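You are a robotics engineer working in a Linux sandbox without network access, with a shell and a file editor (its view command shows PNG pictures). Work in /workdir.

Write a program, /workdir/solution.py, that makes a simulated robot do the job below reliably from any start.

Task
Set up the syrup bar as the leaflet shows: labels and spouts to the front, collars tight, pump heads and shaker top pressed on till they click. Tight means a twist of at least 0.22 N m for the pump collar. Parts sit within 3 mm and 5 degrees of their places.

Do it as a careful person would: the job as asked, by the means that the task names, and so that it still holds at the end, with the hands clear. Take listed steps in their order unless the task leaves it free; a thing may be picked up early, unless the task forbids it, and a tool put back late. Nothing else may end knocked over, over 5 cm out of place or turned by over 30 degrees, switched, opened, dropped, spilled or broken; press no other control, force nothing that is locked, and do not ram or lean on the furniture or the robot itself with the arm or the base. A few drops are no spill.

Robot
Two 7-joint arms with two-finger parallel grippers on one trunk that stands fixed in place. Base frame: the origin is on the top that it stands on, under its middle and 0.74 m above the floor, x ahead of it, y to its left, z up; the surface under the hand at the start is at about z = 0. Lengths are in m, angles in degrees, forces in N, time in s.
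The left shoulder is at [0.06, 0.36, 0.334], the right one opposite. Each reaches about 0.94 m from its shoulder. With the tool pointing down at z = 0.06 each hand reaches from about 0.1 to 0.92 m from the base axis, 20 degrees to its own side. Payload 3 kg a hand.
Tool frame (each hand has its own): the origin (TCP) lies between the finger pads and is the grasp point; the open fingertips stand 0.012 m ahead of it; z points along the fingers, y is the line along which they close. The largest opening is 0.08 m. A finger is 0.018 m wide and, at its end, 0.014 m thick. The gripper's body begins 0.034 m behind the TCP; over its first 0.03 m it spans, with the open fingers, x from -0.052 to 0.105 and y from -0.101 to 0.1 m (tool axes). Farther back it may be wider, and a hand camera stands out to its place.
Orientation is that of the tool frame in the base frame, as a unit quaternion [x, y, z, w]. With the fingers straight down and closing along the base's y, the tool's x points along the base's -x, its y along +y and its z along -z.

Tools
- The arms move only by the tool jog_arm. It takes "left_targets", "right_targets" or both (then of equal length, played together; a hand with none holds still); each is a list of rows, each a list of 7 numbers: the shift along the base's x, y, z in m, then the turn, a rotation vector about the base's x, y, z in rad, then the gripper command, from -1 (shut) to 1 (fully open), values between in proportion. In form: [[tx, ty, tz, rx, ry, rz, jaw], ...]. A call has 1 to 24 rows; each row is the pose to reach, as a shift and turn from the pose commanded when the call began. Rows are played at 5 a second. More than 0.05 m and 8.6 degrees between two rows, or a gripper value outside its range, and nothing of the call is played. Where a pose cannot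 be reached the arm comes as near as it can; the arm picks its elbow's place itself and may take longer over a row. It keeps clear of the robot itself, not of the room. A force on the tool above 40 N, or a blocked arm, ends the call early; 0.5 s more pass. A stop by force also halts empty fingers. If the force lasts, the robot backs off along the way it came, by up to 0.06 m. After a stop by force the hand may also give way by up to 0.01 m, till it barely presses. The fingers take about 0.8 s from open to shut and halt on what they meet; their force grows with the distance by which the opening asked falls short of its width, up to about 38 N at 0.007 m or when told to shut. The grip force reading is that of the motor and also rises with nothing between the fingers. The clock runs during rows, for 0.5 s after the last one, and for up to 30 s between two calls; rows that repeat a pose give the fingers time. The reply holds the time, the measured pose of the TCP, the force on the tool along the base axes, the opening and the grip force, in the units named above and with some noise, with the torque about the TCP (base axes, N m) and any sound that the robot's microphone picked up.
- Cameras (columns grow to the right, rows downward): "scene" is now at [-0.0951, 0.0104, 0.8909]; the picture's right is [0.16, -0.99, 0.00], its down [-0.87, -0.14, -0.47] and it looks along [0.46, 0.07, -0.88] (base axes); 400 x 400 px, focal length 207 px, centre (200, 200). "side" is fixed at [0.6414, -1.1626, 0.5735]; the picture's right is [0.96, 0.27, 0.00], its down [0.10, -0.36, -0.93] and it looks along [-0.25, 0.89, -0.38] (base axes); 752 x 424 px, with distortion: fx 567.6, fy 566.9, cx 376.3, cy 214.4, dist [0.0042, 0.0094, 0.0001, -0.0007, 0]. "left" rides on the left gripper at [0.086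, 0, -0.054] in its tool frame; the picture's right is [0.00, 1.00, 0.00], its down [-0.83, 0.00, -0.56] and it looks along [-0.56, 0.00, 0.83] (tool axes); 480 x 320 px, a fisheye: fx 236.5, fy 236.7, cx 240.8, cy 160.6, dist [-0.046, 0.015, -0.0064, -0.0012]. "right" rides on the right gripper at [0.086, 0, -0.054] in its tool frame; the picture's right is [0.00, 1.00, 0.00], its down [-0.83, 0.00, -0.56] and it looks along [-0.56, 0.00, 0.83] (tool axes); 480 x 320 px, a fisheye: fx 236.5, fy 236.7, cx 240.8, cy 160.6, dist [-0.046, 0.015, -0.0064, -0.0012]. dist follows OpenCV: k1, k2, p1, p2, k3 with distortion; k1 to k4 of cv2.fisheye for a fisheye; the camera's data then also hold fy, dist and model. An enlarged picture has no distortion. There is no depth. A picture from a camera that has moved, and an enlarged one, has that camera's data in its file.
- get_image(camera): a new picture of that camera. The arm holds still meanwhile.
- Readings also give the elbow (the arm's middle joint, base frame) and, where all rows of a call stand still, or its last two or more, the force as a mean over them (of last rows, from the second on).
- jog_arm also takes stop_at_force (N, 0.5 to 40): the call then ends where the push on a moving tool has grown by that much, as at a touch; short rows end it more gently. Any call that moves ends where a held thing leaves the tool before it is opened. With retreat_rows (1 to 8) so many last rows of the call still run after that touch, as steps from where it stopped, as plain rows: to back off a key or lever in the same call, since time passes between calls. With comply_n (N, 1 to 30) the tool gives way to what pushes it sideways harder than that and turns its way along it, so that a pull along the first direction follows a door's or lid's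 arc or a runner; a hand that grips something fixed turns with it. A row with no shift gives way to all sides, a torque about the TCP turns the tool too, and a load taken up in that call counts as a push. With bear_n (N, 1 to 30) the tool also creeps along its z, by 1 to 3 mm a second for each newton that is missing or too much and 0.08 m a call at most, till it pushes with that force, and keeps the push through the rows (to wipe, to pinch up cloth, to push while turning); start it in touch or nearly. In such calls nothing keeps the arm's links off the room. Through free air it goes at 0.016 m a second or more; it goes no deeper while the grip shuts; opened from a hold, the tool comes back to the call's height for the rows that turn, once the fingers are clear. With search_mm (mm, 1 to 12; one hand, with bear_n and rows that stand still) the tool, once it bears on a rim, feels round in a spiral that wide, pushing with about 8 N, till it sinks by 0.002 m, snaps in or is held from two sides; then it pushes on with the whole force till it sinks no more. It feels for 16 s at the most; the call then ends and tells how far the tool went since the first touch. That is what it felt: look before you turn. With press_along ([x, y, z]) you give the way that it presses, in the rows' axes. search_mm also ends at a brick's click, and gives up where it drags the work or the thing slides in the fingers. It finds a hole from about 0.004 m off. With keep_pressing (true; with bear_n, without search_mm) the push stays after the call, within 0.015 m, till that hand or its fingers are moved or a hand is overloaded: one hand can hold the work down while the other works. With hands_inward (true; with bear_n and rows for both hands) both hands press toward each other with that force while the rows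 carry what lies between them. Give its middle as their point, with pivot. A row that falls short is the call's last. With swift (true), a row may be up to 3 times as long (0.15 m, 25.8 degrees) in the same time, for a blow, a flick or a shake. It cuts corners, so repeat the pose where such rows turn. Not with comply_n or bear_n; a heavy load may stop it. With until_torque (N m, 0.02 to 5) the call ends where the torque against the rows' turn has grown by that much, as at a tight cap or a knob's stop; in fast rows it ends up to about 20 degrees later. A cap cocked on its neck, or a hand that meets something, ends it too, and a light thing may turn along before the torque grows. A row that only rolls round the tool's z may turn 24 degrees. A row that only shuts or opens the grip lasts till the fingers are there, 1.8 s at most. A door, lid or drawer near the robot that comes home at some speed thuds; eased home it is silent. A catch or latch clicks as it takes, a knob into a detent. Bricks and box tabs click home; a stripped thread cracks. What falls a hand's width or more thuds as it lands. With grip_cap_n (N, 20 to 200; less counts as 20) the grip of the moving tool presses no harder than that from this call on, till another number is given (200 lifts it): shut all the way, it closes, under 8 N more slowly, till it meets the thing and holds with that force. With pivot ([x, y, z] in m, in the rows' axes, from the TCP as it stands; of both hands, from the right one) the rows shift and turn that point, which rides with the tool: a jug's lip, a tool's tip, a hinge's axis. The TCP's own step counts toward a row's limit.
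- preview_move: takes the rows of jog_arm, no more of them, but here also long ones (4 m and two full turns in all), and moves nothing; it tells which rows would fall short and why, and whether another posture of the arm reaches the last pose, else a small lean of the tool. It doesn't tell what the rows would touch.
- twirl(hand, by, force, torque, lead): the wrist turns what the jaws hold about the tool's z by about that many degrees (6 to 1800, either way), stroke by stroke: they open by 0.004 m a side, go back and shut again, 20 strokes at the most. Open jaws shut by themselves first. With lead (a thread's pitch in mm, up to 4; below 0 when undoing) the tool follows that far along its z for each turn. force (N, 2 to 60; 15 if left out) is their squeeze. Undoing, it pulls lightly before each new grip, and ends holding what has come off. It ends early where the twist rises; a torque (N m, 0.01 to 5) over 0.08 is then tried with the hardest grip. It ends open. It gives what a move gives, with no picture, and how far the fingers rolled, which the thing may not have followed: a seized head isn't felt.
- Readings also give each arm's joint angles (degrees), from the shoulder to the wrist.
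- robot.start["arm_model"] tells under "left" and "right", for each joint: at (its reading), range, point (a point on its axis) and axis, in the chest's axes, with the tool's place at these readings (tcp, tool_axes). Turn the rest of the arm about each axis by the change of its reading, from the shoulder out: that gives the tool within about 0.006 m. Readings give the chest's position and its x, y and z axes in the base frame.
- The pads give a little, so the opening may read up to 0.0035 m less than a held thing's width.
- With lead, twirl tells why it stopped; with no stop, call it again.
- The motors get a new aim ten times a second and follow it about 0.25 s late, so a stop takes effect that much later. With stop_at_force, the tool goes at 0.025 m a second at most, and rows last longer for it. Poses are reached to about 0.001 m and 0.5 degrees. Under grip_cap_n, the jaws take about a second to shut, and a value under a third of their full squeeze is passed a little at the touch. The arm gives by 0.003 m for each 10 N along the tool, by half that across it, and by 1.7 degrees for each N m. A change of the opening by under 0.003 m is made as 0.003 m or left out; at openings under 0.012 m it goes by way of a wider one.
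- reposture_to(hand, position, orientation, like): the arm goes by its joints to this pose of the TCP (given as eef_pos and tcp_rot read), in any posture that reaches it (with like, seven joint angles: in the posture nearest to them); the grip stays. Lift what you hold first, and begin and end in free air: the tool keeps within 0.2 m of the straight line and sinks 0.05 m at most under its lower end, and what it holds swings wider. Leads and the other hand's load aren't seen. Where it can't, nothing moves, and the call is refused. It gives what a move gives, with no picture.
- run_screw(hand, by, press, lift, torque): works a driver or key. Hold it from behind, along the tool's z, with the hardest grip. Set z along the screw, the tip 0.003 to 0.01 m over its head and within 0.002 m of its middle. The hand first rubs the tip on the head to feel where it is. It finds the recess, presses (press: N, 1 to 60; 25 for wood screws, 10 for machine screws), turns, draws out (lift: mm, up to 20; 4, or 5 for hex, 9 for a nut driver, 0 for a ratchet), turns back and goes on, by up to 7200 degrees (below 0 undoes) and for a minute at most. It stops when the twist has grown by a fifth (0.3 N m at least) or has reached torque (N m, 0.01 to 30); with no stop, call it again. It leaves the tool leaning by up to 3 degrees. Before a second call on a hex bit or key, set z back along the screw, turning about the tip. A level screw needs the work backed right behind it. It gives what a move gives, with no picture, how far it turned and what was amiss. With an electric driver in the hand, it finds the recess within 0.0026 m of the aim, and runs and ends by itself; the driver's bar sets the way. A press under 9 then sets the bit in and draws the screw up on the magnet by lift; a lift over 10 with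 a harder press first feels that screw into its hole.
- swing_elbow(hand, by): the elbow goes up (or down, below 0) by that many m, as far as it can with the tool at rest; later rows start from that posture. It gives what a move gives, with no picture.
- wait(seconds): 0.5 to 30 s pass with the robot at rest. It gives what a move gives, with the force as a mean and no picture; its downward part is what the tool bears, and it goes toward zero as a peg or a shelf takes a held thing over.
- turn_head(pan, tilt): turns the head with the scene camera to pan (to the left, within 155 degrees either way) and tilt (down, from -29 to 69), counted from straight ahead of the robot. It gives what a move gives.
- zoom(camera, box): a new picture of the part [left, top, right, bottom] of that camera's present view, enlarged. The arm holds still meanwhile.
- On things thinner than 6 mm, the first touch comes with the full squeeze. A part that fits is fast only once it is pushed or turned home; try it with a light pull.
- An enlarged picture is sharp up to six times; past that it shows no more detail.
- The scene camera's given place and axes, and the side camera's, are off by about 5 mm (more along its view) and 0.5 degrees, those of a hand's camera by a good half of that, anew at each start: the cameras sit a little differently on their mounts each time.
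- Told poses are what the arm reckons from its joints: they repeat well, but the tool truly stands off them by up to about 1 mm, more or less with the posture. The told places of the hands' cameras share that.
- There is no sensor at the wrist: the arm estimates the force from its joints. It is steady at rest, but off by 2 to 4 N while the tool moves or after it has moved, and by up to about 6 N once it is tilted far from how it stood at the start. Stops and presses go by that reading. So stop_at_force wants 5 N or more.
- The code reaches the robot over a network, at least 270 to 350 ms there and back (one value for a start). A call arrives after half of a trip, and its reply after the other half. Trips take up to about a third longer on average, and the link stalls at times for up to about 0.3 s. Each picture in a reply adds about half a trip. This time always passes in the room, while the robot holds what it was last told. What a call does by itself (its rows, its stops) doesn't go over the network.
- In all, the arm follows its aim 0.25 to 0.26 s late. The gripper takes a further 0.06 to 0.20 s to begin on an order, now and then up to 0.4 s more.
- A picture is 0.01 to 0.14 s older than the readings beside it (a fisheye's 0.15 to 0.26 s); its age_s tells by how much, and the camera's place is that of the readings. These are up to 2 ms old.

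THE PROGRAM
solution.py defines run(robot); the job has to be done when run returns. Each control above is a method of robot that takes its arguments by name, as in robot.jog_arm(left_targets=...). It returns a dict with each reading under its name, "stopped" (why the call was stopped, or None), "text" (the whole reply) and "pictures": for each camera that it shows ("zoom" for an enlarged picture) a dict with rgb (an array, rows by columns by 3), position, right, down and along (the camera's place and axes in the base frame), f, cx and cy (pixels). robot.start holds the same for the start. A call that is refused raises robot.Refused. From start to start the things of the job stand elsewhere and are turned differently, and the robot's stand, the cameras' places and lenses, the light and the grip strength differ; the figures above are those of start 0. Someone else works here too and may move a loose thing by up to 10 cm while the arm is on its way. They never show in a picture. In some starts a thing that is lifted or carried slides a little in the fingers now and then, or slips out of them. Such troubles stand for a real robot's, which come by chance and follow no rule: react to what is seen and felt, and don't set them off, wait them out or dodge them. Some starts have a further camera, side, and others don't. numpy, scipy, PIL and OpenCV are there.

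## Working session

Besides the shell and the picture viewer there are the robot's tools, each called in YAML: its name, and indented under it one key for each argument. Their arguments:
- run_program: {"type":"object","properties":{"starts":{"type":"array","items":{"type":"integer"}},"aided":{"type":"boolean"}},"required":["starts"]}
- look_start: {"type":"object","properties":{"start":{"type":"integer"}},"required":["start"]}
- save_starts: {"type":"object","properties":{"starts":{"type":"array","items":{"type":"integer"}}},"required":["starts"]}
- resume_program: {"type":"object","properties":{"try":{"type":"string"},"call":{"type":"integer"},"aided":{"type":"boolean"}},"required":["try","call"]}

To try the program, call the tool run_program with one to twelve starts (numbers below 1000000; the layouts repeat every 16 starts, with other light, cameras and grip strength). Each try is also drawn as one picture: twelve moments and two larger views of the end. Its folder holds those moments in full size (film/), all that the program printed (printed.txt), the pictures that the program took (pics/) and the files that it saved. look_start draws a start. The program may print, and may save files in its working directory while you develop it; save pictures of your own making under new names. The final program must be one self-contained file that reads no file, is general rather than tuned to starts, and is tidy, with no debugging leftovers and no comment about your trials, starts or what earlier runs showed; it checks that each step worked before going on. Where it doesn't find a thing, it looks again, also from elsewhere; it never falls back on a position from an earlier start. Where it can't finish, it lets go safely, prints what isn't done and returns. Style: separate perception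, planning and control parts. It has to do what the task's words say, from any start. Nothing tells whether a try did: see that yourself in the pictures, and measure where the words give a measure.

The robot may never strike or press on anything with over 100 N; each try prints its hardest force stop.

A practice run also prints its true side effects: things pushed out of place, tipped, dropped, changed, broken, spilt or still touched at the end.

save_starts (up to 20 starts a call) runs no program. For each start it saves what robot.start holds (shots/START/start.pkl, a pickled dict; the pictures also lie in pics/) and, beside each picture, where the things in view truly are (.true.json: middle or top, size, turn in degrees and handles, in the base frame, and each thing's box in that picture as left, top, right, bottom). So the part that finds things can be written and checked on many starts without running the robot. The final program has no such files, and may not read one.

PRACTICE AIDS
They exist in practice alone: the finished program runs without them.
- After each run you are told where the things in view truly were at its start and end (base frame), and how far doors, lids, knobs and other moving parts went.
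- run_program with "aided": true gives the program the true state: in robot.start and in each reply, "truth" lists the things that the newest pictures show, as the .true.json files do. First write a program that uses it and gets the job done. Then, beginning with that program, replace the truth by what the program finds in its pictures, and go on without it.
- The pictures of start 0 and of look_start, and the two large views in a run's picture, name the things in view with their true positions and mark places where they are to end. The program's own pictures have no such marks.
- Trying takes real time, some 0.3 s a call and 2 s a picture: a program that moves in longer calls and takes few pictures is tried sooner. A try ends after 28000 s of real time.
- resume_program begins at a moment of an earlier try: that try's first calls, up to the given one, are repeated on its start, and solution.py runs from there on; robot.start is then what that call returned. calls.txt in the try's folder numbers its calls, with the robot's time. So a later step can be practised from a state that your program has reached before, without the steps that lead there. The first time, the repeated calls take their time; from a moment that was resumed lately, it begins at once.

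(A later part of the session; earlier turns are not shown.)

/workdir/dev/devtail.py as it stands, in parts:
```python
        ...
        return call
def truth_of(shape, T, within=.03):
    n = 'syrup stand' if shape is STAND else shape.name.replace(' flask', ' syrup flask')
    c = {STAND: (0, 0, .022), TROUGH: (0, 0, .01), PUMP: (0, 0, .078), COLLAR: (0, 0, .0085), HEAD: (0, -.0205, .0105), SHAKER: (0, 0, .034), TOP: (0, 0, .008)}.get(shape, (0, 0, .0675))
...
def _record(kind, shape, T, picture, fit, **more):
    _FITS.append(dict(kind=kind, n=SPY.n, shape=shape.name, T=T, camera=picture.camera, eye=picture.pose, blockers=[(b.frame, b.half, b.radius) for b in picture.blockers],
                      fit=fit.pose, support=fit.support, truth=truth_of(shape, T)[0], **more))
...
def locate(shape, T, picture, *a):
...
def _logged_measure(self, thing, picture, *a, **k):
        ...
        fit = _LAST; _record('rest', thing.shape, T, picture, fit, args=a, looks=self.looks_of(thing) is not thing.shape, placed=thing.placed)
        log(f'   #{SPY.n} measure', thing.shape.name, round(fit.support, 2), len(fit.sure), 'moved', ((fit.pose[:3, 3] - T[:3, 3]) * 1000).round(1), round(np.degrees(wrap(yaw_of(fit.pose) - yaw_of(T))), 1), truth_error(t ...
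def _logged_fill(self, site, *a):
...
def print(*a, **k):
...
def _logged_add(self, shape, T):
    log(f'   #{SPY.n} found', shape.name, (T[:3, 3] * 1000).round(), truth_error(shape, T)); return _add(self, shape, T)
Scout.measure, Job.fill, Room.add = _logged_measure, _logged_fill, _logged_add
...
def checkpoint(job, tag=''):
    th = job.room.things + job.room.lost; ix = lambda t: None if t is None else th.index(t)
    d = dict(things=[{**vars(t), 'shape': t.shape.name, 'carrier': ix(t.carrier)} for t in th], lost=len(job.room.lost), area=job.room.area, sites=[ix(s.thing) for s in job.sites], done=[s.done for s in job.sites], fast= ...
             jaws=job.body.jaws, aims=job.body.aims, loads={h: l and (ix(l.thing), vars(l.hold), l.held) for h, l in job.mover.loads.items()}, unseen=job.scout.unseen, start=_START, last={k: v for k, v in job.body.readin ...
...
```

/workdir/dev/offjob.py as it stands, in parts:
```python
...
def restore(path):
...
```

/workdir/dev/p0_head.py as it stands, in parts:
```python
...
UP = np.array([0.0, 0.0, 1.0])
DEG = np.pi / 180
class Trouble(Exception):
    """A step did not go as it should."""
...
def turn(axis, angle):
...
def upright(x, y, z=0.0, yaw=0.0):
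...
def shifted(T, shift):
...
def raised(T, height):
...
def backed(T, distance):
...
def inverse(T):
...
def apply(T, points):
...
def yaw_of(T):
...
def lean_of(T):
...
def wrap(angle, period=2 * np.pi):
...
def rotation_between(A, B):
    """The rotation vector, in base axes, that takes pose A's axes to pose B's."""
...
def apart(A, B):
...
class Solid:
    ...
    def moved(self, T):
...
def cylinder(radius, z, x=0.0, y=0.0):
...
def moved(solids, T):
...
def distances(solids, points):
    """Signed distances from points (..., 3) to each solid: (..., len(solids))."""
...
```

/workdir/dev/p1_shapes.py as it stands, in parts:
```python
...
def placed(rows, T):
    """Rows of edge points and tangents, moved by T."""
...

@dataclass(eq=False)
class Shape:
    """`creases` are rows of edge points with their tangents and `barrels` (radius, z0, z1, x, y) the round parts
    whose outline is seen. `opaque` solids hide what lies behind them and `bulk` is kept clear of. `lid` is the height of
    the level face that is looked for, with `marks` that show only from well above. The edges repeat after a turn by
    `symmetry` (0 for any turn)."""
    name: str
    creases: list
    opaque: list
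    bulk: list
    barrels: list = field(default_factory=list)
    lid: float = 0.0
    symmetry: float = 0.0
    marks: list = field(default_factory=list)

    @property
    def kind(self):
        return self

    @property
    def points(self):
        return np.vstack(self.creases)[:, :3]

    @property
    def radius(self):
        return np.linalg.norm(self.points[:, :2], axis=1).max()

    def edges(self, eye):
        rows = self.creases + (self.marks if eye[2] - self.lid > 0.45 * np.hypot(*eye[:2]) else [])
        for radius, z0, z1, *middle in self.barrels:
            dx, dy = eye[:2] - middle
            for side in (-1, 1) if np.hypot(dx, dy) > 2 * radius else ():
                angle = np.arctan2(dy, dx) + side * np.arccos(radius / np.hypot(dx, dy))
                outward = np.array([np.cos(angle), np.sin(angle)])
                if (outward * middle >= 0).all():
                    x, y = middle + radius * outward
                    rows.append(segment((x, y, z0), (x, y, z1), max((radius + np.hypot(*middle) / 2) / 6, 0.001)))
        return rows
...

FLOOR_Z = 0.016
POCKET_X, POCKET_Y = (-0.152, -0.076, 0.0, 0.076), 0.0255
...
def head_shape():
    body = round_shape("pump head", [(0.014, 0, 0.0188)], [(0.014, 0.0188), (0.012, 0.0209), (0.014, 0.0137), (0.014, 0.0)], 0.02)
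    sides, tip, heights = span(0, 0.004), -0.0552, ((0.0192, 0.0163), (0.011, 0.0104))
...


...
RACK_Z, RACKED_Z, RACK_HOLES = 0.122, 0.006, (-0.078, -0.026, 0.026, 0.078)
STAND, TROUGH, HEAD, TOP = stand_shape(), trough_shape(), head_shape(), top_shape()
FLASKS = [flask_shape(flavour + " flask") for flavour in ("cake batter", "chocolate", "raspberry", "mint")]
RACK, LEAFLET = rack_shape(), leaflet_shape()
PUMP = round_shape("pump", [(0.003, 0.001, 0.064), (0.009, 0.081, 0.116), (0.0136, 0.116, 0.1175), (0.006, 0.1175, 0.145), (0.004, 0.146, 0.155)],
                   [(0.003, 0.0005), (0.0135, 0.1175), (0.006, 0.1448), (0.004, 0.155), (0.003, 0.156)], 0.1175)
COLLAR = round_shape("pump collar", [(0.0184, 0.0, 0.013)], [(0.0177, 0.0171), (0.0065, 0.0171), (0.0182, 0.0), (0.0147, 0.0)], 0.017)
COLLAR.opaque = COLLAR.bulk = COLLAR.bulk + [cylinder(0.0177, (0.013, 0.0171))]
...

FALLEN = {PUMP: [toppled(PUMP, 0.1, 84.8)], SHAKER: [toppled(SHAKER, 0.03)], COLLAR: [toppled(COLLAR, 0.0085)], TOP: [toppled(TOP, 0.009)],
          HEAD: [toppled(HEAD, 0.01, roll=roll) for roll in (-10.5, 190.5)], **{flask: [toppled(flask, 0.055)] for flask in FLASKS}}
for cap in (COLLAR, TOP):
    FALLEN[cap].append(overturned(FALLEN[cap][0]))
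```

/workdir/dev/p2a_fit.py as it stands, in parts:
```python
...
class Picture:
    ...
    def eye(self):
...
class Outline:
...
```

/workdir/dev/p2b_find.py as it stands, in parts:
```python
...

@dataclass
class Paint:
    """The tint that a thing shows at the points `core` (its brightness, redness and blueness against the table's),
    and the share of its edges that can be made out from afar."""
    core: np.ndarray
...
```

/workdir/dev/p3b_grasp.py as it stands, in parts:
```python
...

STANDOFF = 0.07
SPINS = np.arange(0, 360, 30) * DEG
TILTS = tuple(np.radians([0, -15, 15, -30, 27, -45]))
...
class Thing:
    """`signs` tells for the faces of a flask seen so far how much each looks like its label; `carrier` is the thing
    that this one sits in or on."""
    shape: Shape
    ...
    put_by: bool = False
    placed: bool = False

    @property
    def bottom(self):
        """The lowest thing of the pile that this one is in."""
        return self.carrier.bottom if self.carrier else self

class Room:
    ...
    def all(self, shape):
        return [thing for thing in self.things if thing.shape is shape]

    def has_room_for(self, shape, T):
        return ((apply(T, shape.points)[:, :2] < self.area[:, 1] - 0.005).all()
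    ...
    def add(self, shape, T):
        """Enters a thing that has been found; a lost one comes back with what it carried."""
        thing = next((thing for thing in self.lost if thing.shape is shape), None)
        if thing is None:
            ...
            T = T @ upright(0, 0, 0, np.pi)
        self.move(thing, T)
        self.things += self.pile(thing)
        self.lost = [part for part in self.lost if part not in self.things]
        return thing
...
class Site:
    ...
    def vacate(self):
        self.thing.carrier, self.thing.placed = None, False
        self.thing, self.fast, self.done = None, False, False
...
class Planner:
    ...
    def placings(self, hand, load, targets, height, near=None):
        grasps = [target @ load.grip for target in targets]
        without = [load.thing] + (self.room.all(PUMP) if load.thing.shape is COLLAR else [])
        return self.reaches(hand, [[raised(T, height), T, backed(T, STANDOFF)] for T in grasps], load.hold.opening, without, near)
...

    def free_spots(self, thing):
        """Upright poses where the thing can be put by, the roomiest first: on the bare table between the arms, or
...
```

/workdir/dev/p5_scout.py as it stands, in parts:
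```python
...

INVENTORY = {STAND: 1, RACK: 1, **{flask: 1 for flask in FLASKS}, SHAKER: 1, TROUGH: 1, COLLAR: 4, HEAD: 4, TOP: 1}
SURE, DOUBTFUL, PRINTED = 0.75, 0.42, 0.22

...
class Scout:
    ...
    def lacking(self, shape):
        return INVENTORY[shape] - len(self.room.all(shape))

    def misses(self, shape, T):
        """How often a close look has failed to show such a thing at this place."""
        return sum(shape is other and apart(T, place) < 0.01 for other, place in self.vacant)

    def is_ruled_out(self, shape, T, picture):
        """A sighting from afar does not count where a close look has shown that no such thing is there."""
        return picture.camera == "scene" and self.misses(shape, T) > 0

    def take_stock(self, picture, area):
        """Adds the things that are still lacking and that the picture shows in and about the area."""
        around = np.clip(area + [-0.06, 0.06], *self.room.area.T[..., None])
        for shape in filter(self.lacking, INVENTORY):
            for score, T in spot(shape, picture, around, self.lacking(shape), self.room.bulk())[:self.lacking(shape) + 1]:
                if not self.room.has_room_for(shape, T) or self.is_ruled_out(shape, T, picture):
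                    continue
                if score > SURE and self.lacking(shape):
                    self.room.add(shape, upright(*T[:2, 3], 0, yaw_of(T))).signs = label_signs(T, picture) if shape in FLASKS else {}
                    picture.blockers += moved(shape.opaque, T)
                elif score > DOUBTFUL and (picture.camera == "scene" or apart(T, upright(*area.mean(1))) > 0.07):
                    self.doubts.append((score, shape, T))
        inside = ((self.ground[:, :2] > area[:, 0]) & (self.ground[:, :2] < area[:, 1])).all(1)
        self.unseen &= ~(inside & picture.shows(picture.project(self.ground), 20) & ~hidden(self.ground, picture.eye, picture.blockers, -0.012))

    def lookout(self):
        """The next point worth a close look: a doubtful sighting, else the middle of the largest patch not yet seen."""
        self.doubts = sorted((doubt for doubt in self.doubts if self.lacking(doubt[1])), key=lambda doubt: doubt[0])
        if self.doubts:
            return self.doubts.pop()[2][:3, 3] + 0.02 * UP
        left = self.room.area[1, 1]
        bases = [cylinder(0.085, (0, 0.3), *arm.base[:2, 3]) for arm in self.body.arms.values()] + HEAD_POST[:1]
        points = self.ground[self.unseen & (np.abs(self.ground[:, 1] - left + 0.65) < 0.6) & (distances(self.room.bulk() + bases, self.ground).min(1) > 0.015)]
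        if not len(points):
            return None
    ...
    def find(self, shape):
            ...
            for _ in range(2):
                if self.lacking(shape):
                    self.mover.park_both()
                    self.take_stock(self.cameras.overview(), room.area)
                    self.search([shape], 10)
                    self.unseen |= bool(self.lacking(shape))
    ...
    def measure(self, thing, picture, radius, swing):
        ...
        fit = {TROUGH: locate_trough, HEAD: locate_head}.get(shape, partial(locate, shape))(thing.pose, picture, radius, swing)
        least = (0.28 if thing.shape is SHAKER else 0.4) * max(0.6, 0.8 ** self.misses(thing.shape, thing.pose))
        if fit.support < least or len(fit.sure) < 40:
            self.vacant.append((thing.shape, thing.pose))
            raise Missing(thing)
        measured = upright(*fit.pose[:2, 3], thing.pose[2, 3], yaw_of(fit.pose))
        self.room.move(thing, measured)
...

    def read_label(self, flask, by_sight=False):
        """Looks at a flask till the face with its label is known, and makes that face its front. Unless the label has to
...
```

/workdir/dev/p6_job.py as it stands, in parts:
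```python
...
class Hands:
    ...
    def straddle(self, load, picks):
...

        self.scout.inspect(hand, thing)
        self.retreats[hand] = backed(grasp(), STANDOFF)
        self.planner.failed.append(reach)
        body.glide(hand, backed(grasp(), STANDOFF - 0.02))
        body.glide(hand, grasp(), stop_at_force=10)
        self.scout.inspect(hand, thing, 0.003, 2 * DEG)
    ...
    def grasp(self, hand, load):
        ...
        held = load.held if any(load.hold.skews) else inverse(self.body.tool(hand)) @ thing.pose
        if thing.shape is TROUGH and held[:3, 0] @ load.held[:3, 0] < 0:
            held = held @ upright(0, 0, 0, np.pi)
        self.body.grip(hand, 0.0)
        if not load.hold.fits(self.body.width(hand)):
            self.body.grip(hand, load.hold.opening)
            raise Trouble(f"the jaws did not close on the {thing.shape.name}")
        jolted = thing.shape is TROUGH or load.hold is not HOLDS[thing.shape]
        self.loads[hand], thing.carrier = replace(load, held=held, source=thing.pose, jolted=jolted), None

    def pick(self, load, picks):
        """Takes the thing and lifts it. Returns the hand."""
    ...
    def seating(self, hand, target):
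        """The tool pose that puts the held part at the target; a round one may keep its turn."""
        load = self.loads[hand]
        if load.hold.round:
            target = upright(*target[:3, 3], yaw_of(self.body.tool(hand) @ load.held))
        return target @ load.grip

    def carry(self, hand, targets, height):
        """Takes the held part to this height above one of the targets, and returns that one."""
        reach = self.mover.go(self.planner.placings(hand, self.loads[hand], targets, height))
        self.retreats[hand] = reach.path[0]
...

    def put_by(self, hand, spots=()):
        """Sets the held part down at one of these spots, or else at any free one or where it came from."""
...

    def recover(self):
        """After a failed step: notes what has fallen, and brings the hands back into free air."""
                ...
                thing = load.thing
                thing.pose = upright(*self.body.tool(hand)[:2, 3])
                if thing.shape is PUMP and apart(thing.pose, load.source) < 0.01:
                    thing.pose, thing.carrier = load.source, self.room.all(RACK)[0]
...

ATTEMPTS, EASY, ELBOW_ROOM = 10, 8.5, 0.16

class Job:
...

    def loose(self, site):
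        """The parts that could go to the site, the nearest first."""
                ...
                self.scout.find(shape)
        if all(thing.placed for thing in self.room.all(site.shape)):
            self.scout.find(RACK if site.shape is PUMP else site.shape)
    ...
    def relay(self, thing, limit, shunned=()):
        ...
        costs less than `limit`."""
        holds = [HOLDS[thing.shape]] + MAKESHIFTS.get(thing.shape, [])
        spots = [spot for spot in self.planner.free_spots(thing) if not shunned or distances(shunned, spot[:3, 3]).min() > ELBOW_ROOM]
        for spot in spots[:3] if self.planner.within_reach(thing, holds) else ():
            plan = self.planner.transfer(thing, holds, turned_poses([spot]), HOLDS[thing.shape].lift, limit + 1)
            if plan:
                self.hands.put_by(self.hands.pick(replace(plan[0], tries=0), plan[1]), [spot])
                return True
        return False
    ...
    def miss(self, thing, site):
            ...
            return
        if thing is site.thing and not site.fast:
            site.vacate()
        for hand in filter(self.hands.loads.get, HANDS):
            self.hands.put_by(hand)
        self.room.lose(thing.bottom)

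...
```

```bash
cd /workdir; grep -n "lean" dev/p3_plan.py; sed -n '/^class Space/,/def _milestones/p' dev/p3_plan.py; sed -n '/def reposture/,/^class Cameras/p' dev/p4_move.py | tail -22; cat dev/sub.py dev/smoke.py dev/build.py
```

```text
145:    """What one arm, with its opening and load, has to keep clear of, and how far the load may lean on its way."""
147:    def __init__(self, arm, solids, other_arm, other_q, opening=0.08, load=(), max_lean=np.pi):
149:        self.arm, self.solids, self.max_lean = arm, list(solids), max_lean
217:        """Whether a straight move of the joints is clear and keeps the tool near its line and its lean."""
227:                or (gravity @ gravity[0]).min() < np.cos(self.max_lean)):
class Space:
    """What one arm, with its opening and load, has to keep clear of, and how far the load may lean on its way."""

    def __init__(self, arm, solids, other_arm, other_q, opening=0.08, load=(), max_lean=np.pi):
        fingers = FINGER_BALLS + [0, 0, opening / 2, 0, 0]
        self.arm, self.solids, self.max_lean = arm, list(solids), max_lean
        self.table = np.vstack([ARM_BALLS, HAND_BALLS, fingers, fingers * [1, 1, -1, 1, 1], np.reshape(load, (-1, 5))])
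        self.radii = self.table[:, 4]
        self.margins = np.zeros(len(self.table))
        self.margins[:len(ARM_BALLS) + len(HAND_BALLS)] = HAND_MARGIN
        self.margins[:len(ARM_BALLS)] = ARM_MARGIN
        self.moving = np.arange(len(self.table)) >= SHOULDER_BALLS
        self.feet = np.array([apply(base, ARM_BALLS[0, 1:4]) for base in (arm.base, other_arm.base)])
        other = np.vstack([ARM_BALLS, HAND_BALLS[::3], [(8, 0, y, -0.012, 0.03) for y in (-0.04, 0.04)]])
        self.other_centres, self.other_radii = other_arm.balls(other_q, other), self._guarded(other, 0.026)

    @staticmethod
    def _guarded(table, margin=0.02):
        """The radii within which the robot does not let its moving parts come near these balls."""
        return table[:, 4] + np.where((table[:, 0] <= 1) & (np.abs(table[:, 2]) < 0.01), 0.023, margin)

    def clearances(self, q):
        """The least room, beyond the margins, of the arm's links and of the hand with its load."""
        centres = self.arm.balls(q, self.table).astype(np.float32)
        links = self.table[:, 0]
        room = distances(self.solids, centres).min(-1) - self.margins
        robot = np.minimum(distances(HEAD_POST, centres).min(-1) - POST_MARGIN, self._gaps(centres, self.other_centres, self.other_radii))
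        for near, far in ((links <= 1, links >= 5), (links == 2, links >= 5), (links == 3, links >= 8)):
            gaps = self._gaps(centres[..., far, :], centres[..., near, :], self._guarded(self.table[near]))
            robot[..., far] = np.minimum(robot[..., far], gaps)
        room = np.minimum(room, robot) - self.radii
        return room[..., self.moving & (links < 7)].min(-1), room[..., links >= 7].min(-1)

    @staticmethod
    def _gaps(points, centres, radii):
        squares = ((points ** 2).sum(-1)[..., None] + (centres ** 2).sum(-1)[..., None, :]
                   - 2 * points @ np.swapaxes(centres, -1, -2))
        return (np.sqrt(np.maximum(squares, 0)) - radii).min(-1)

    def rate(self, q, poses):
        """A cost for each start posture of going straight through `poses`; infinite where it can't."""
        trail, keeps_up = self.arm.follow(q, poses)
        joints = self.arm.joint_room(trail).min(0)
        cost = np.full(len(q), np.inf)
        ok = np.flatnonzero(keeps_up & (joints > JOINT_MARGIN) & (trail[..., 3].max(0) < STRETCHED))
        if len(ok):
            trail = trail[:, ok]
            links, hand = (room.min(0) for room in self.clearances(trail))
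            agility = np.linalg.svd(self.arm.jacobian(self.arm.frames(trail[[0, -1]])), compute_uv=False)[..., -1].min(0)
            feet = (self._gaps(self.arm.balls(trail, HAND_BALLS), self.feet, ARM_BALLS[0, 4]) - HAND_BALLS[:, 4]).min((0, 2))
            value = (250 * np.clip(0.036 - feet, 0, 1)
                     + 3 * np.clip(1 - links / 0.06, 0, 1) ** 2 + 2 * np.clip(1 - hand / 0.02, 0, 1) ** 2
                     + 3 * np.clip(1 - joints[ok] / (25 * DEG), 0, 1) ** 2 + 3 * np.clip(1 - agility / 0.1, 0, 1) ** 2
                     + 0.25 * (((trail[0] - EASY_POSTURE) * [0.6, 0.7, 1, 0.3, 1.2, 0.5, 0.5]) ** 2).sum(-1))
            cost[ok] = np.where((links > 0) & (hand > 0) & (agility > 0.025), value, np.inf)
        return cost

    def allows(self, q, poses):
        return bool(np.isfinite(self.rate(q[None], poses)[0]))

    def best_postures(self, poses, near=None):
        """(cost, start posture) for going straight through `poses`, the best first."""
        q = self.arm.postures(poses[0])
        if len(q):
            q = q[np.minimum(*self.clearances(q)) > 0]
        if not len(q):
            return []
        cost = self.rate(q, poses)
        if near is not None:
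            cost = cost + 0.15 * np.abs(q - near).max(-1)
        return [(cost[i], q[i]) for i in np.argsort(cost) if np.isfinite(cost[i])]

    def leg_is_free(self, start, goal, margin):
        """Whether a straight move of the joints is clear and keeps the tool near its line and its lean."""
        t = np.linspace(0, 1, int(np.abs(goal - start).max() / (2.5 * DEG)) + 3)[:, None]
        q = start + t * (goal - start)
        tools = self.arm.tool(q)
        points = tools[:, :3, 3]
        line = unit(points[-1] - points[0])
        along = np.clip((points - points[0]) @ line, 0, np.linalg.norm(points[-1] - points[0]))
        gravity = tools[:, 2, :3]
        if (np.linalg.norm(points - points[0] - along[:, None] * line, axis=1).max() > 0.15
                or points[:, 2].min() < min(points[0, 2], points[-1, 2]) - 0.035
                or (gravity @ gravity[0]).min() < np.cos(self.max_lean)):
            return False
        ramp = np.minimum(t, 1 - t)[:, 0] * np.abs(goal - start).max() / (20 * DEG)
        for room, wanted, gain in zip(self.clearances(q), (0.015, margin), (0.008, margin)):
            at_ends = np.where(t[:, 0] < 0.5, room[0], room[-1])
            if (room < np.minimum(wanted, at_ends - 0.002 + gain * ramp)).any():
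                return False
        return True

    def _above(self, q):
        """The posture q, and those that a free move straight up from it leads to."""
        found = [q]
        for rise in (0.06, 0.13, 0.2):
            T = self.arm.tool(q)
            trail, keeps_up = self.arm.follow(q[None], [T, raised(T, rise)])
            if keeps_up[0] and self.arm.joint_room(trail[-1, 0]) > JOINT_MARGIN and self.leg_is_free(q, trail[-1, 0], 0.0):
                found.append(trail[-1, 0])
        return found

    def _milestones(self, start, goal, count, spread):
                                  orientation=Rotation.from_matrix(T[:3, :3]).as_quat().tolist())
                self.aims[hand] = self.tool(hand) if reply["stopped"] else T
                if reply["stopped"]:
                    raise Trouble(f"the arm stopped on its way: {reply['stopped']}")
                return True
        return False

    def hand_shadow(self, hand):
        """Solids that stand for a hand's palm and fingers in the view of its own camera."""
        solids, inner = [box(span(0, 0.02), span(0, 0.1), (-0.1, -0.034))], self.width(hand) / 2
        for side in (-1, 1):
            solids += [box(span(0, 0.0095), sorted((side * inner, side * (inner + 0.016))), (-0.009, 0.012)),
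                       box(span(0, 0.0115), sorted((side * (inner + 0.002), side * (inner + 0.027))), (-0.04, -0.009))]
        return moved(solids, self.tool(hand))

    def shadow(self, camera):
        """Solids that stand for the parts of the robot that may be in a camera's view."""
        arms = [solid for hand in HANDS for solid in arm_shadow(self.arms[hand], self.posture(hand), 5 if hand == camera else 8)]
        return HEAD_POST[:2] + arms + (self.hand_shadow(camera) if camera in HANDS else [])


class Cameras:
def sub(p,*pairs):
    p='/workdir/dev/'+p+'.py'; s=open(p).read()
    for a,b in pairs:
        if isinstance(a,tuple): i=s.index(a[0]); a=s[i:s.index(a[1],i) if a[1] else len(s)]
        assert s.count(a)==1,(p,a,s.count(a))
        s=s.replace(a,b)
    open(p,'w').write(s)
# offline smoke test of solution.py: a fake robot that refuses everything
import pickle,os,sys,tempfile
os.chdir(tempfile.mkdtemp()); g={}; exec(compile(open('/workdir/solution.py').read(),'solution.py','exec'),g)
class R:
    start=pickle.load(open('/workdir/shots/0/start.pkl','rb'))
    class Refused(Exception): pass
    def __getattr__(s,n):
        def f(**k): raise R.Refused('no')
        return f
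g['run'](R())
if os.path.exists('log.txt'): print(open('log.txt').read()[-300:])
import sys
# usage: build.py final | build.py part1 part2 ... (dev build with logger)
P='/workdir/dev/'
ALL=['p0_head','p1_shapes','p2a_fit','p2b_find','p3_plan','p3b_grasp','p4_move','p5_scout','p6_job']
args=sys.argv[1:]
if args==['final']: parts=ALL
elif args and args[0]=='dev': parts=ALL+['devtail']+args[1:]
else: parts=args
open('/workdir/solution.py','w').write(''.join(open(P+p+'.py').read() for p in parts))
```

```bash
cd /workdir; cp -r dev dev_bak7; cat > /tmp/e1.py <<'EOF'
exec(open('/workdir/dev/sub.py').read())
sub('p1_shapes',
(('@dataclass(eq=False)\nclass Fallen','FLOOR_Z = 0.016'),'''@dataclass(eq=False)
class Fallen(Shape):
    """A part as it may lie after a fall. About a quarter turn round its y makes it the shape `righted`, whose
    frame has the pose `rest` in this one's. From a lean of `slack` it rocks the rest of the way by itself."""
    righted: Shape = None
    rest: np.ndarray = None
    slack: float = 0.0

    @property
    def kind(self):
        return self.righted.kind

    @property
    def risen(self):
        """The pose in which it is let go so as to stand at the origin."""
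        T = inverse(self.rest) @ pose(rotation=turn("y", -self.slack))
        return raised(T, -apply(T, self.points)[:, 2].min())

    def edges(self, eye):
        return [placed(rows, self.rest) for rows in self.righted.edges(apply(inverse(self.rest), eye))]


def toppled(shape, middle, lean=90, roll=0, slack=0):
    """The shape fallen toward -x, with what was the height `middle` of its axis above the origin (angles in degrees)."""
    T = pose(rotation=turn("y", -lean * DEG) @ turn("z", roll * DEG))
    rest = shifted(T, -middle * T[:3, 2] * [1, 1, 0] - apply(T, shape.points)[:, 2].min() * UP)
    return Fallen(shape.name, [placed(rows, rest) for rows in shape.creases], moved(shape.opaque, rest), moved(shape.bulk, rest),
                  lid=apply(rest, middle * UP)[2], symmetry=2 * np.pi, righted=shape, rest=rest, slack=slack * DEG)


def overturned(lying):
    """A round part on its head, from its shape on its side."""
    shape = toppled(lying, lying.lid)
    return replace(shape, lid=shape.points[:, 2].max(), symmetry=0.0)


'''),
('(0.0147, 0.0)','(0.014, 0.0)'),
(('FALLEN = {PUMP','for cap in'),'''FALLEN = {PUMP: [toppled(PUMP, 0.1, 84.8)], SHAKER: [toppled(SHAKER, 0.03)], **{flask: [toppled(flask, 0.055)] for flask in FLASKS},
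          COLLAR: [toppled(COLLAR, 0.0085, slack=25)], TOP: [toppled(TOP, 0.009, slack=25)],
          HEAD: [toppled(HEAD, 0.01, roll=roll, slack=20) for roll in (-10.5, 190.5)]}
'''))
sub('p3b_grasp',
('''    that this one sits in or on."""''','''    that this one sits in or on. One that `fell` may lie any way up."""'''),
('''    placed: bool = False

    @property
    def bottom''','''    placed: bool = False
    fell: bool = False

    @property
    def bottom'''),
('if thing.shape is shape]\n\n    def has_room','if thing.shape.kind is shape]\n\n    def has_room'),
('for thing in self.lost if thing.shape is shape), None)','for thing in self.lost if thing.shape.kind is shape.kind), None)'),
('''        self.move(thing, T)
        self.things += self.pile''','''        self.move(thing, T)
        thing.shape = shape
        self.things += self.pile'''),
('self.thing.carrier, self.thing.placed = None, False','self.thing.carrier, self.thing.placed, self.thing.fell = None, False, True'),
('''

@dataclass
class Load:''','''

def lying_hold(shape, x, floor, width=None, lift=0.04):
    """A hold across a fallen part, with the hand leaning so far that it can turn the part up close to the table."""
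    low, high = shape.points[:, 1].min(), shape.points[:, 1].max()
    width = width or high - low
    return Hold(floor, width, min(width + 0.018, 0.08), (0.0, np.pi), (0.0,) if shape.symmetry else tuple(SPINS),
                tuple(np.radians([0, 15, 25, 30, -15, -30, -45, -60])), at=(x, (low + high) / 2), lift=lift, max_lean=np.pi)


LYING_HOLDS = {PUMP: (-0.039, 0.002, 0.012, 0.14), SHAKER: (-0.012, 0.008), COLLAR: (-0.004, 0.004), TOP: (-0.003, 0.004),
               HEAD: (-0.0035, 0.0015), **{flask: (-0.03, 0.018) for flask in FLASKS}}
HOLDS.update({shape: lying_hold(shape, *LYING_HOLDS[kind]) for kind, shapes in FALLEN.items() for shape in shapes})


@dataclass
class Load:'''),
('''        grasps = [target @ load.grip for target in targets]
''','''        grasps = [T for T in (target @ load.grip for target in targets) if T[2, 2] < -np.cos(MOST_TILT)]
'''),
('STANDOFF = 0.07\n','STANDOFF, MOST_TILT, ELBOW_ROOM = 0.07, 67 * DEG, 0.16\n'),
(('    def free_spots(self, thing):',None),'''    def free_spots(self, thing, shape):
        """Upright poses where the thing can stand in this shape, the roomiest first: on the bare table between the arms, or
        for a pump in its rack."""
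        if shape is PUMP:
            holes = [rack.pose @ upright(x, 0, RACKED_Z) for rack in self.room.all(RACK) for x in RACK_HOLES]
            return [T for T in holes if all(apart(T, pump.pose) > 0.02 for pump in self.room.all(PUMP) if pump is not thing)]
        points = lattice(np.arange(0.18, 0.56, 0.02), self.room.area[1, 1] - np.arange(0.16, 1.15, 0.02), [0.01])
        bases = [cylinder(0.2, (0, 0.3), *arm.base[:2, 3]) for arm in self.body.arms.values()]
        room = distances(self.room.bulk([thing]) + bases, points).min(1) - shape.radius
        merit = np.minimum(room, 0.07) - 0.06 * np.linalg.norm(points[:, :2] - (0.3, 0), axis=1)
        spots = []
        for k in np.argsort(-merit):
            if room[k] > 0.02 and all(np.linalg.norm(points[k, :2] - spot[:2, 3]) > 0.07 for spot in spots):
                spots.append(upright(*points[k, :2]))
        return spots

    def rests(self, thing, shunned=()):
        """For each of the best free spots well away from the solids `shunned`, the poses in which the thing can be put by
        there. A fallen part is turned up for choice."""
        ways = [(thing.shape.righted, thing.shape.risen, 5)] if isinstance(thing.shape, Fallen) else []
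        for shape, attitude, count in ways + [(thing.shape, np.eye(4), 3)]:
            spots = [spot for spot in self.free_spots(thing, shape) if not shunned or distances(shunned, spot[:3, 3]).min() > ELBOW_ROOM]
            for spot in spots[:count]:
                yield [T @ attitude for T in turned_poses([spot])]
'''))
sub('p5_scout',
('INVENTORY = {STAND: 1, RACK: 1, **{flask: 1 for flask in FLASKS}, SHAKER: 1, TROUGH: 1, COLLAR: 4, HEAD: 4, TOP: 1}\nSURE, DOUBTFUL, PRINTED = 0.75, 0.42, 0.22',
 'INVENTORY = {STAND: 1, RACK: 1, **{flask: 1 for flask in FLASKS}, SHAKER: 1, TROUGH: 1, COLLAR: 4, HEAD: 4, TOP: 1, PUMP: 4}\nSURE, LIKELY, DOUBTFUL, PRINTED = 0.75, 0.55, 0.42, 0.22'),
('return INVENTORY[shape] - len(self.room.all(shape))','return INVENTORY[shape.kind] - len(self.room.all(shape.kind))'),
(('    def misses(self','        inside = ((self.ground'),'''    def misses(self, shape, T):
        """How often a close look has failed to show such a thing at this place."""
        return sum(shape.kind is other.kind and apart(T, place) < 0.01 for other, place in self.vacant)

    def missing(self, thing):
        self.vacant.append((thing.shape, thing.pose))
        return Missing(thing)

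    def is_ruled_out(self, shape, T, picture):
        """A sighting from afar, or of a fallen part, does not count where a close look has shown that no such thing is there."""
        return self.misses(shape, T) > (0 if picture.camera == "scene" else 1 if isinstance(shape, Fallen) else np.inf)

    def sightings(self, kind, picture, area):
        """The best (score, shape, pose) for the lacking things of a kind, which may lie any way up if one of them fell."""
        fell, count = any(thing.fell and thing.shape.kind is kind for thing in self.room.lost), self.lacking(kind)
        shapes = [shape for shape in [kind] + FALLEN.get(kind, []) * fell if shape in PAINTS]
        found = [(score, shape, T) for shape in shapes for score, T in spot(shape, picture, area, count, self.room.bulk())[:count + 1]]
        return sorted(found, key=lambda sighting: -sighting[0])

    def take_stock(self, picture, area):
        """Adds the things that are still lacking and that the picture shows in and about the area."""
        around = np.clip(area + [-0.06, 0.06], *self.room.area.T[..., None])
        for kind in filter(self.lacking, INVENTORY):
            for score, shape, T in self.sightings(kind, picture, around):
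                if not self.room.has_room_for(shape, T) or self.is_ruled_out(shape, T, picture):
                    continue
                if score > (SURE if shape is kind or picture.camera == "scene" else LIKELY) and self.lacking(kind):
                    self.room.add(shape, upright(*T[:2, 3], 0, yaw_of(T))).signs = label_signs(T, picture) if shape in FLASKS else {}
                    picture.blockers += moved(shape.opaque, T)
                elif score > DOUBTFUL and (picture.camera == "scene" or apart(T, upright(*area.mean(1))) > 0.07):
                    self.doubts.append((score, shape, T))
'''),
('''        if self.lacking(shape):
            raise Trouble(f"a {shape.name} is not to be found")''','''        if self.lacking(shape):
            for thing in room.lost:
                thing.fell = len(room.pile(thing.bottom)) == 1
            raise Trouble(f"a {shape.name} is not to be found")'''),
('''        least = (0.28 if thing.shape is SHAKER else 0.4) * max(0.6, 0.8 ** self.misses(thing.shape, thing.pose))
        if fit.support < least or len(fit.sure) < 40:
            self.vacant.append((thing.shape, thing.pose))
            raise Missing(thing)
''','''        least = (0.28 if shape is SHAKER or isinstance(shape, Fallen) else 0.4) * max(0.6, 0.8 ** self.misses(shape, thing.pose))
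        if fit.support < least or len(fit.sure) < 40:
            raise self.missing(thing)
'''),
('''    def read_label(self''','''    def identify(self, thing):
        """Finds out how a part lies that fell. A view along it tells its ends apart."""
        kind = thing.shape.kind
        for _ in range(2):
            axis, point = yaw_of(thing.pose), apply(thing.pose, thing.shape.lid * UP)
            views = partial(self.planner.views, point, distance=0.22, without=[thing])
            hand = self.mover.go(views(axis + np.radians([0, 180, 25, 205, -25, 155])) or views(SPINS)).hand
            picture = self.cameras.closeup(hand, apply(thing.pose, thing.shape.points), 0.03, [thing])
            fits = [(0.0, shape, locate(shape, thing.pose, picture, 0.022, np.pi)) for shape in [kind] + FALLEN.get(kind, [])]
            fits.append((0.03, thing.shape, locate(thing.shape, thing.pose, picture, 0.022, 20 * DEG)))
            _, thing.shape, fit = max(fits, key=lambda guess: guess[0] + guess[2].support)
            thing.pose = upright(*fit.pose[:2, 3], 0, yaw_of(fit.pose))
            self.measure(thing, picture, 0.002, 2 * DEG)
            thing.fell = thing.shape is not kind
            if not thing.fell or abs(wrap(yaw_of(thing.pose) - axis, np.pi)) < 30 * DEG:
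                return

    def read_label(self'''))
sub('p6_job',
('''        self.scout.inspect(hand, thing)
        self.retreats[hand] = backed(grasp(), STANDOFF)
''','''        self.scout.inspect(hand, thing)
        if np.linalg.norm(rotation_between(grasp(), reach.path[1])) > 25 * DEG:
            raise Trouble(f"the {thing.shape.name} is turned another way")
        self.retreats[hand] = backed(grasp(), STANDOFF)
'''),
('''        if thing.shape is TROUGH and held[:3, 0] @ load.held[:3, 0] < 0:
            held = held @ upright(0, 0, 0, np.pi)
''','''        spin = yaw_of(inverse(held) @ load.held)
        held = held @ upright(0, 0, 0, spin - wrap(spin, thing.shape.symmetry or 1e-6))
'''),
('''            self.body.grip(hand, load.hold.opening)
            raise Trouble(f"the jaws did not close on the {thing.shape.name}")
        jolted = thing.shape is TROUGH or load.hold is not HOLDS[thing.shape]
        self.loads[hand], thing.carrier = replace(load, held=held, source=thing.pose, jolted=jolted), None
''','''            self.body.grip(hand, load.hold.opening)
            raise self.scout.missing(thing) if thing.fell else Trouble(f"the jaws did not close on the {thing.shape.name}")
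        jolted = thing.shape is TROUGH or load.hold is not HOLDS[thing.shape.kind]
        self.loads[hand] = replace(load, held=held, source=thing.pose, jolted=jolted)
        thing.carrier, thing.fell = None, isinstance(thing.shape, Fallen)
'''),
('''            target = upright(*target[:3, 3], yaw_of(self.body.tool(hand) @ load.held))
''','''            target = pose(target[:3, 3], turn("z", yaw_of(self.body.tool(hand) @ load.held @ inverse(target))) @ target[:3, :3])
'''),
('''        load = self.loads[hand]
        T = self.body.tool(hand) @ load.held
        self.body.grip(hand, load.hold.opening)
        self.loads[hand], self.retreats[hand] = None, backed(self.body.tool(hand), STANDOFF)
        load.thing.pose = upright(*T[:3, 3], yaw_of(T))
''','''        load = self.loads[hand]
        thing, T = load.thing, self.body.tool(hand) @ load.held
        self.body.grip(hand, load.hold.opening)
        self.loads[hand], self.retreats[hand] = None, backed(self.body.tool(hand), STANDOFF)
        if thing.fell and lean_of(T) > 45 * DEG:
            thing.shape, T = thing.shape.righted, T @ thing.shape.rest
        thing.pose = upright(*T[:2, 3], RACKED_Z if thing.shape is PUMP else 0.0, yaw_of(T))
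'''),
(('    def put_by(self','    def recover'),'''    def put_by(self, hand, targets=()):
        """Sets the held part down at one of these poses, or else at any free spot or where it came from."""
        load = self.loads[hand]
        thing, height = load.thing, load.hold.lift
        target = self.carry(hand, targets or sum(self.planner.rests(thing), []) + [load.source], height)
        self.scout.inspect_load(hand)
        seated = self.seating(hand, target)
        self.body.glide(hand, raised(seated, height))
        self.body.move(hand, raised(seated, 0.03 if thing.shape.kind is PUMP else 0.012), stop_at_force=8)
        if thing.fell and thing.shape.kind is not PUMP:
            self.body.move(hand, seated, 0.002, stop_at_force=7)
        else:
            self.lower(hand, seated, 0.02, 0.02)
        self.let_go(hand)
        thing.put_by, thing.carrier = True, self.room.all(RACK)[0] if thing.shape is PUMP else None
        self.withdraw(hand)

'''),
('''                thing.pose = upright(*self.body.tool(hand)[:2, 3])
''','''                thing.pose, thing.fell = upright(*self.body.tool(hand)[:2, 3]), True
'''),
('ATTEMPTS, EASY, ELBOW_ROOM = 10, 8.5, 0.16','ATTEMPTS, EASY = 10, 8.5'),
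(('    def loose(self','        if all(thing.placed'),'''    def tidy(self, site):
        """Finds what is lost, and stands up what has fallen over."""
        while self.room.lost:
            self.scout.find(self.room.lost[0].bottom.shape.kind)
        for thing in self.room.things:
            for turns in range(6):
                if thing.fell and not thing.carrier:
                    self.scout.identify(thing)
                if isinstance(thing.shape, Fallen) and not (turns < 5 and (self.relay(thing, np.inf) or self.make_way(thing, site))):
                    raise Trouble(f"the {thing.shape.name} has fallen and can't be stood up")

    def loose(self, site):
        """The parts that could go to the site, the nearest first."""
        self.tidy(site)
'''),
(('        holds = [HOLDS[thing.shape]] + MAKESHIFTS.get','        return False\n\n    def make_way'),'''        holds = [HOLDS[thing.shape]] + MAKESHIFTS.get(thing.shape, [])
        for targets in self.planner.rests(thing, shunned) if self.planner.within_reach(thing, holds) else ():
            plan = self.planner.transfer(thing, holds, targets, holds[0].lift, limit + 1)
            if plan:
                self.hands.put_by(self.hands.pick(replace(plan[0], tries=0), plan[1]), targets)
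                return True
'''),
('''        if thing is site.thing and not site.fast:
            site.vacate()
''','''        if thing is site.thing and not site.fast:
            site.vacate()
        if thing.fell:
            thing.carrier = None
'''))
EOF
python3 /tmp/e1.py && grep -n "\.fell\|free_spots" dev/*.py | cut -c1-170; cat dev/fitlib.py | head -30; cat dev/offjob.py
```

```text
dev/p3b_grasp.py:115:        self.thing.carrier, self.thing.placed, self.thing.fell = None, False, True
dev/p3b_grasp.py:350:    def free_spots(self, thing, shape):
dev/p3b_grasp.py:371:            spots = [spot for spot in self.free_spots(thing, shape) if not shunned or distances(shunned, spot[:3, 3]).min() > ELBOW_ROOM]
dev/p5_scout.py:156:        fell, count = any(thing.fell and thing.shape.kind is kind for thing in self.room.lost), self.lacking(kind)
dev/p5_scout.py:219:                thing.fell = len(room.pile(thing.bottom)) == 1
dev/p5_scout.py:303:            thing.fell = thing.shape is not kind
dev/p5_scout.py:304:            if not thing.fell or abs(wrap(yaw_of(thing.pose) - axis, np.pi)) < 30 * DEG:
dev/p6_job.py:53:            raise self.scout.missing(thing) if thing.fell else Trouble(f"the jaws did not close on the {thing.shape.name}")
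dev/p6_job.py:56:        thing.carrier, thing.fell = None, isinstance(thing.shape, Fallen)
dev/p6_job.py:183:        if thing.fell and lean_of(T) > 45 * DEG:
dev/p6_job.py:200:        if thing.fell and thing.shape.kind is not PUMP:
dev/p6_job.py:214:                thing.pose, thing.fell = upright(*self.body.tool(hand)[:2, 3]), True
dev/p6_job.py:262:                if thing.fell and not thing.carrier:
dev/p6_job.py:376:        if thing.fell:
dev/x10.py:22:            spots = planner.free_spots(Thing(FLASKS[0], thing.pose))
exec(open('/workdir/dev/offjob.py').read())
sys.path.insert(0,'/workdir/dev'); from lib import *
_src=open('/workdir/dev/off.py').read(); exec(_src[_src.index('def overlay'):])
CEN = {'stand': (0, 0, .022), 'drip trough': (0, 0, .01), 'pump': (0, 0, .078), 'pump collar': (0, 0, .0085), 'pump head': (0, -.0205, .0105), 'sprinkle shaker': (0, 0, .034), 'shaker top': (0, 0, .008)}
def fits(run, pick=lambda f: True):
    F=[f for f in pickle.load(open(f'/workdir/runs/{run}/fits.pkl','rb')) if pick(f)]
    meta=pickle.load(open(f'/workdir/runs/{run}/pics.pkl','rb'))
    files=[f for f in sorted(glob.glob(f'/workdir/runs/{run}/pics/*zoom.png'),key=lambda f:int(f.split('/')[-1].split('_')[0])) if not f.split('/')[-1].startswith('000_')][-len(meta):]
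    byn={m['n']:f for m,f in zip(meta,files)}
    for f in F:
        p=Picture(load_pic(byn[f['n']]),f['camera'],blockers=[Solid(*b) for b in f['blockers']]); p.pose=f['eye']; f['pic']=p; f['S']=_SHAPES[f['shape']]; f['run']=run
    return F
def err(f,T):
    t=f['truth']
    return (apply(T,CEN.get(f['shape'],(0,0,.0675)))-t['centre'])*1000 if t else np.full(3,np.nan)
# offline job from a checkpoint
import pickle,time,sys
def log(*a): print(*a)
exec(''.join(open('/workdir/dev/'+p+'.py').read() for p in ['p0_head','p1_shapes','p2a_fit','p2b_find','p3_plan','p3b_grasp','p4_move','p5_scout','p6_job']))
np.set_printoptions(precision=3,suppress=True,linewidth=200)
_SHAPES = {s.name: s for s in [STAND, TROUGH, HEAD, TOP, RACK, LEAFLET, PUMP, COLLAR, SHAKER] + FLASKS}
def restore(path):
    d = pickle.load(open(path, 'rb'))
    class R: start=d['start']
    job = Job(R); job.body.readings = dict(d['last']); job.body.jaws = d['jaws']; job.body.aims = d['aims']; job.room.area = d['area']; job.scout.cameras.mounts = d['mounts']; job.scout.unseen = d['unseen']
    for t in d['things']:
        job.room.things.append(Thing(_SHAPES[t['shape']], t['pose'])); vars(job.room.things[-1]).update({k: v for k, v in t.items() if k != 'shape'})
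    th = job.room.things; job.sites = leaflet_steps(job.room.all(STAND)[0])
    for t in th: t.carrier = None if t.carrier is None else th[t.carrier]
    k = len(th) - d['lost']; job.room.things, job.room.lost = th[:k], th[k:]
    for s, i in zip(job.sites, d['sites']): s.thing = None if i is None else th[i]
    job.mover.loads.update({h: l and Load(th[l[0]], Hold(**l[1]), l[2]) for h, l in d['loads'].items()})
    return job
def setq(job,hand,q):
    b=job.body; a=b.arms[hand]; T=a.tool(q)
    b.readings={**b.readings,hand+'_joint angles':a.to_readings(q),hand+'_eef_pos':T[:3,3],hand+'_tcp_rot':Rotation.from_matrix(T[:3,:3]).as_quat()}
    b.aims[hand]=T
```

```bash
cd /workdir; cat > /tmp/e2.py <<'EOF'
exec(open('/workdir/dev/sub.py').read())
sub('p6_job',
('thing.pose = upright(*T[:2, 3], RACKED_Z if thing.shape is PUMP else 0.0, yaw_of(T))','thing.pose = upright(*T[:3, 3], yaw_of(T))'),
('''        thing.put_by, thing.carrier = True, self.room.all(RACK)[0] if thing.shape is PUMP else None
''','''        thing.put_by, thing.carrier = True, self.room.all(RACK)[0] if thing.shape is PUMP else None
        thing.pose[2, 3] = RACKED_Z if thing.carrier else 0.0 if thing.fell else target[2, 3]
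'''),
('''        while self.room.lost:
            self.scout.find(self.room.lost[0].bottom.shape.kind)
        for thing in self.room.things:
            for turns in range(6):
                if thing.fell and not thing.carrier:
''','''        for kind in [thing.shape.kind for thing in self.room.lost if not thing.carrier]:
            self.scout.find(kind)
        for thing in [thing for thing in self.room.things if thing.shape.kind in FALLEN]:
            for turns in range(6):
                if thing.fell and not thing.carrier:
'''))
sub('devtail',
('def truth_of(shape, T, within=.03):\n','''def key(s): return s.name if s is s.kind else f'{s.name}#{FALLEN[s.kind].index(s)}'
def truth_of(shape, T, within=.03):
    while shape is not shape.kind: shape, T = shape.righted, T @ shape.rest
'''),
('shape=shape.name, T=T','shape=key(shape), T=T'),
("measure', thing.shape.name,","measure', key(thing.shape),"),
("found', shape.name,","found', key(shape),"),
("_SHAPES = {s.name: s for s in [STAND, TROUGH, HEAD, TOP, RACK, LEAFLET, PUMP, COLLAR, SHAKER] + FLASKS}","_SHAPES = {key(s): s for s in [STAND, TROUGH, HEAD, TOP, RACK, LEAFLET, PUMP, COLLAR, SHAKER] + FLASKS + sum(FALLEN.values(), [])}"),
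("'shape': t.shape.name,","'shape': key(t.shape),"))
sub('offjob',("_SHAPES = {s.name: s for s in [STAND, TROUGH, HEAD, TOP, RACK, LEAFLET, PUMP, COLLAR, SHAKER] + FLASKS}","def key(s): return s.name if s is s.kind else f'{s.name}#{FALLEN[s.kind].index(s)}'\n_SHAPES = {key(s): s for s in [STAND, TROUGH, HEAD, TOP, RACK, LEAFLET, PUMP, COLLAR, SHAKER] + FLASKS + sum(FALLEN.values(), [])}"))
EOF
python3 /tmp/e2.py; cat > dev/t32.py <<'EOF'
# can fallen parts be turned up? (planner only)
exec(open('/workdir/dev/offjob.py').read())
import glob
rng=np.random.default_rng(int(sys.argv[1]))
for kind in [COLLAR,TOP,HEAD,SHAKER,PUMP,FLASKS[0]]:
  for shape in FALLEN[kind]:
    out=[]
    for run in sys.argv[2:]:
        job=restore(min(glob.glob(f'/workdir/runs/{run}/cp_*.pkl'),key=lambda p:int(p.split('_')[-1][:-4])))
        room,pl=job.room,job.planner
        thing=room.all(kind)[0]; c=thing.pose[:2,3].copy(); thing.carrier=None
        for _ in range(200):
            T=upright(*(c+rng.normal(0,.05,2)),0,rng.uniform(-np.pi,np.pi))
            if distances(room.bulk([thing])+[cylinder(.1,(0,.3),*a.base[:2,3]) for a in job.body.arms.values()],apply(T,shape.points)).min()>0: break
        thing.shape,thing.pose,thing.fell=shape,T,True
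        t0=time.time(); holds=[HOLDS[shape]]; res='unreach'
        if pl.within_reach(thing,holds):
          res='none'
          for k,targets in enumerate(pl.rests(thing)):
            plan=pl.transfer(thing,holds,targets,holds[0].lift)
            if plan:
                load,picks=plan; g=load.grip; S=targets[0]@g
                tl=lambda G: round(np.degrees(np.arcsin(G[2,0])))
                res=f"{k}:{picks[0].hand[0]} {-tl(g)}>{-tl(S)} z{S[2,3]*1000:.0f}"; break
        out.append(f'{res} {time.time()-t0:.0f}s')
    print(key(shape),out,flush=True)
EOF
export OMP_NUM_THREADS=1 OPENBLAS_NUM_THREADS=1; (timeout 550 python3 dev/t32.py 1 030_start112 030_start114 030_start117 > /tmp/a.txt 2>&1 & timeout 550 python3 dev/t32.py 2 030_start120 030_start121 030_start127 > /tmp/b.txt 2>&1; wait); cat /tmp/a.txt /tmp/b.txt
```

```text
pump collar#0 ['0:l 15>-50 z19 2s', '5:l -45>-45 z19 8s', '5:l -15>-15 z18 8s']
pump collar#1 ['0:l 30>-60 z22 9s', '0:r 30>-60 z22 11s', '5:l -15>-15 z18 80s']
shaker top#0 ['unreach 1s', '5:l -30>-30 z19 10s', '0:l 15>-50 z18 4s']
shaker top#1 ['0:l 30>-60 z26 11s', '0:r 30>-60 z26 16s', '5:l -15>-15 z18 89s']
pump head#0 ['5:l -15>-15 z15 11s', 'unreach 0s', 'unreach 0s']
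pump head#1 ['0:r 25>-45 z18 3s', '1:l 25>-45 z18 4s', '1:r -45>25 z18 5s']
sprinkle shaker#0 ['5:l -30>-30 z23 6s', '5:l -15>-15 z22 5s', 'unreach 0s']
pump#0 ['unreach 0s', '0:l 25>-60 z145 2s', 'unreach 0s']
cake batter flask#0 ['5:l 0>0 z30 4s', '5:l 0>0 z30 5s', '0:r 25>-65 z84 2s']
pump collar#0 ['unreach 1s', 'unreach 0s', '0:l 25>-40 z19 2s']
pump collar#1 ['0:r 30>-60 z22 10s', '0:l 30>-60 z22 14s', '0:l 30>-60 z22 9s']
shaker top#0 ['0:l 15>-50 z18 2s', 'unreach 2s', '5:l 30>30 z19 9s']
shaker top#1 ['0:l 30>-60 z26 15s', '0:l 30>-60 z26 19s', '0:l 30>-60 z26 12s']
pump head#0 ['unreach 1s', 'unreach 0s', '5:r -15>-15 z15 10s']
pump head#1 ['0:r 15>-55 z18 2s', 'unreach 0s', 'unreach 1s']
sprinkle shaker#0 ['6:l 15>15 z22 6s', '6:r 15>15 z22 8s', '5:l 30>30 z23 3s']
pump#0 ['unreach 1s', 'unreach 1s', '0:r 25>-60 z145 2s']
cake batter flask#0 ['5:l 15>15 z32 4s', 'unreach 0s', '5:l 0>0 z30 3s']
```

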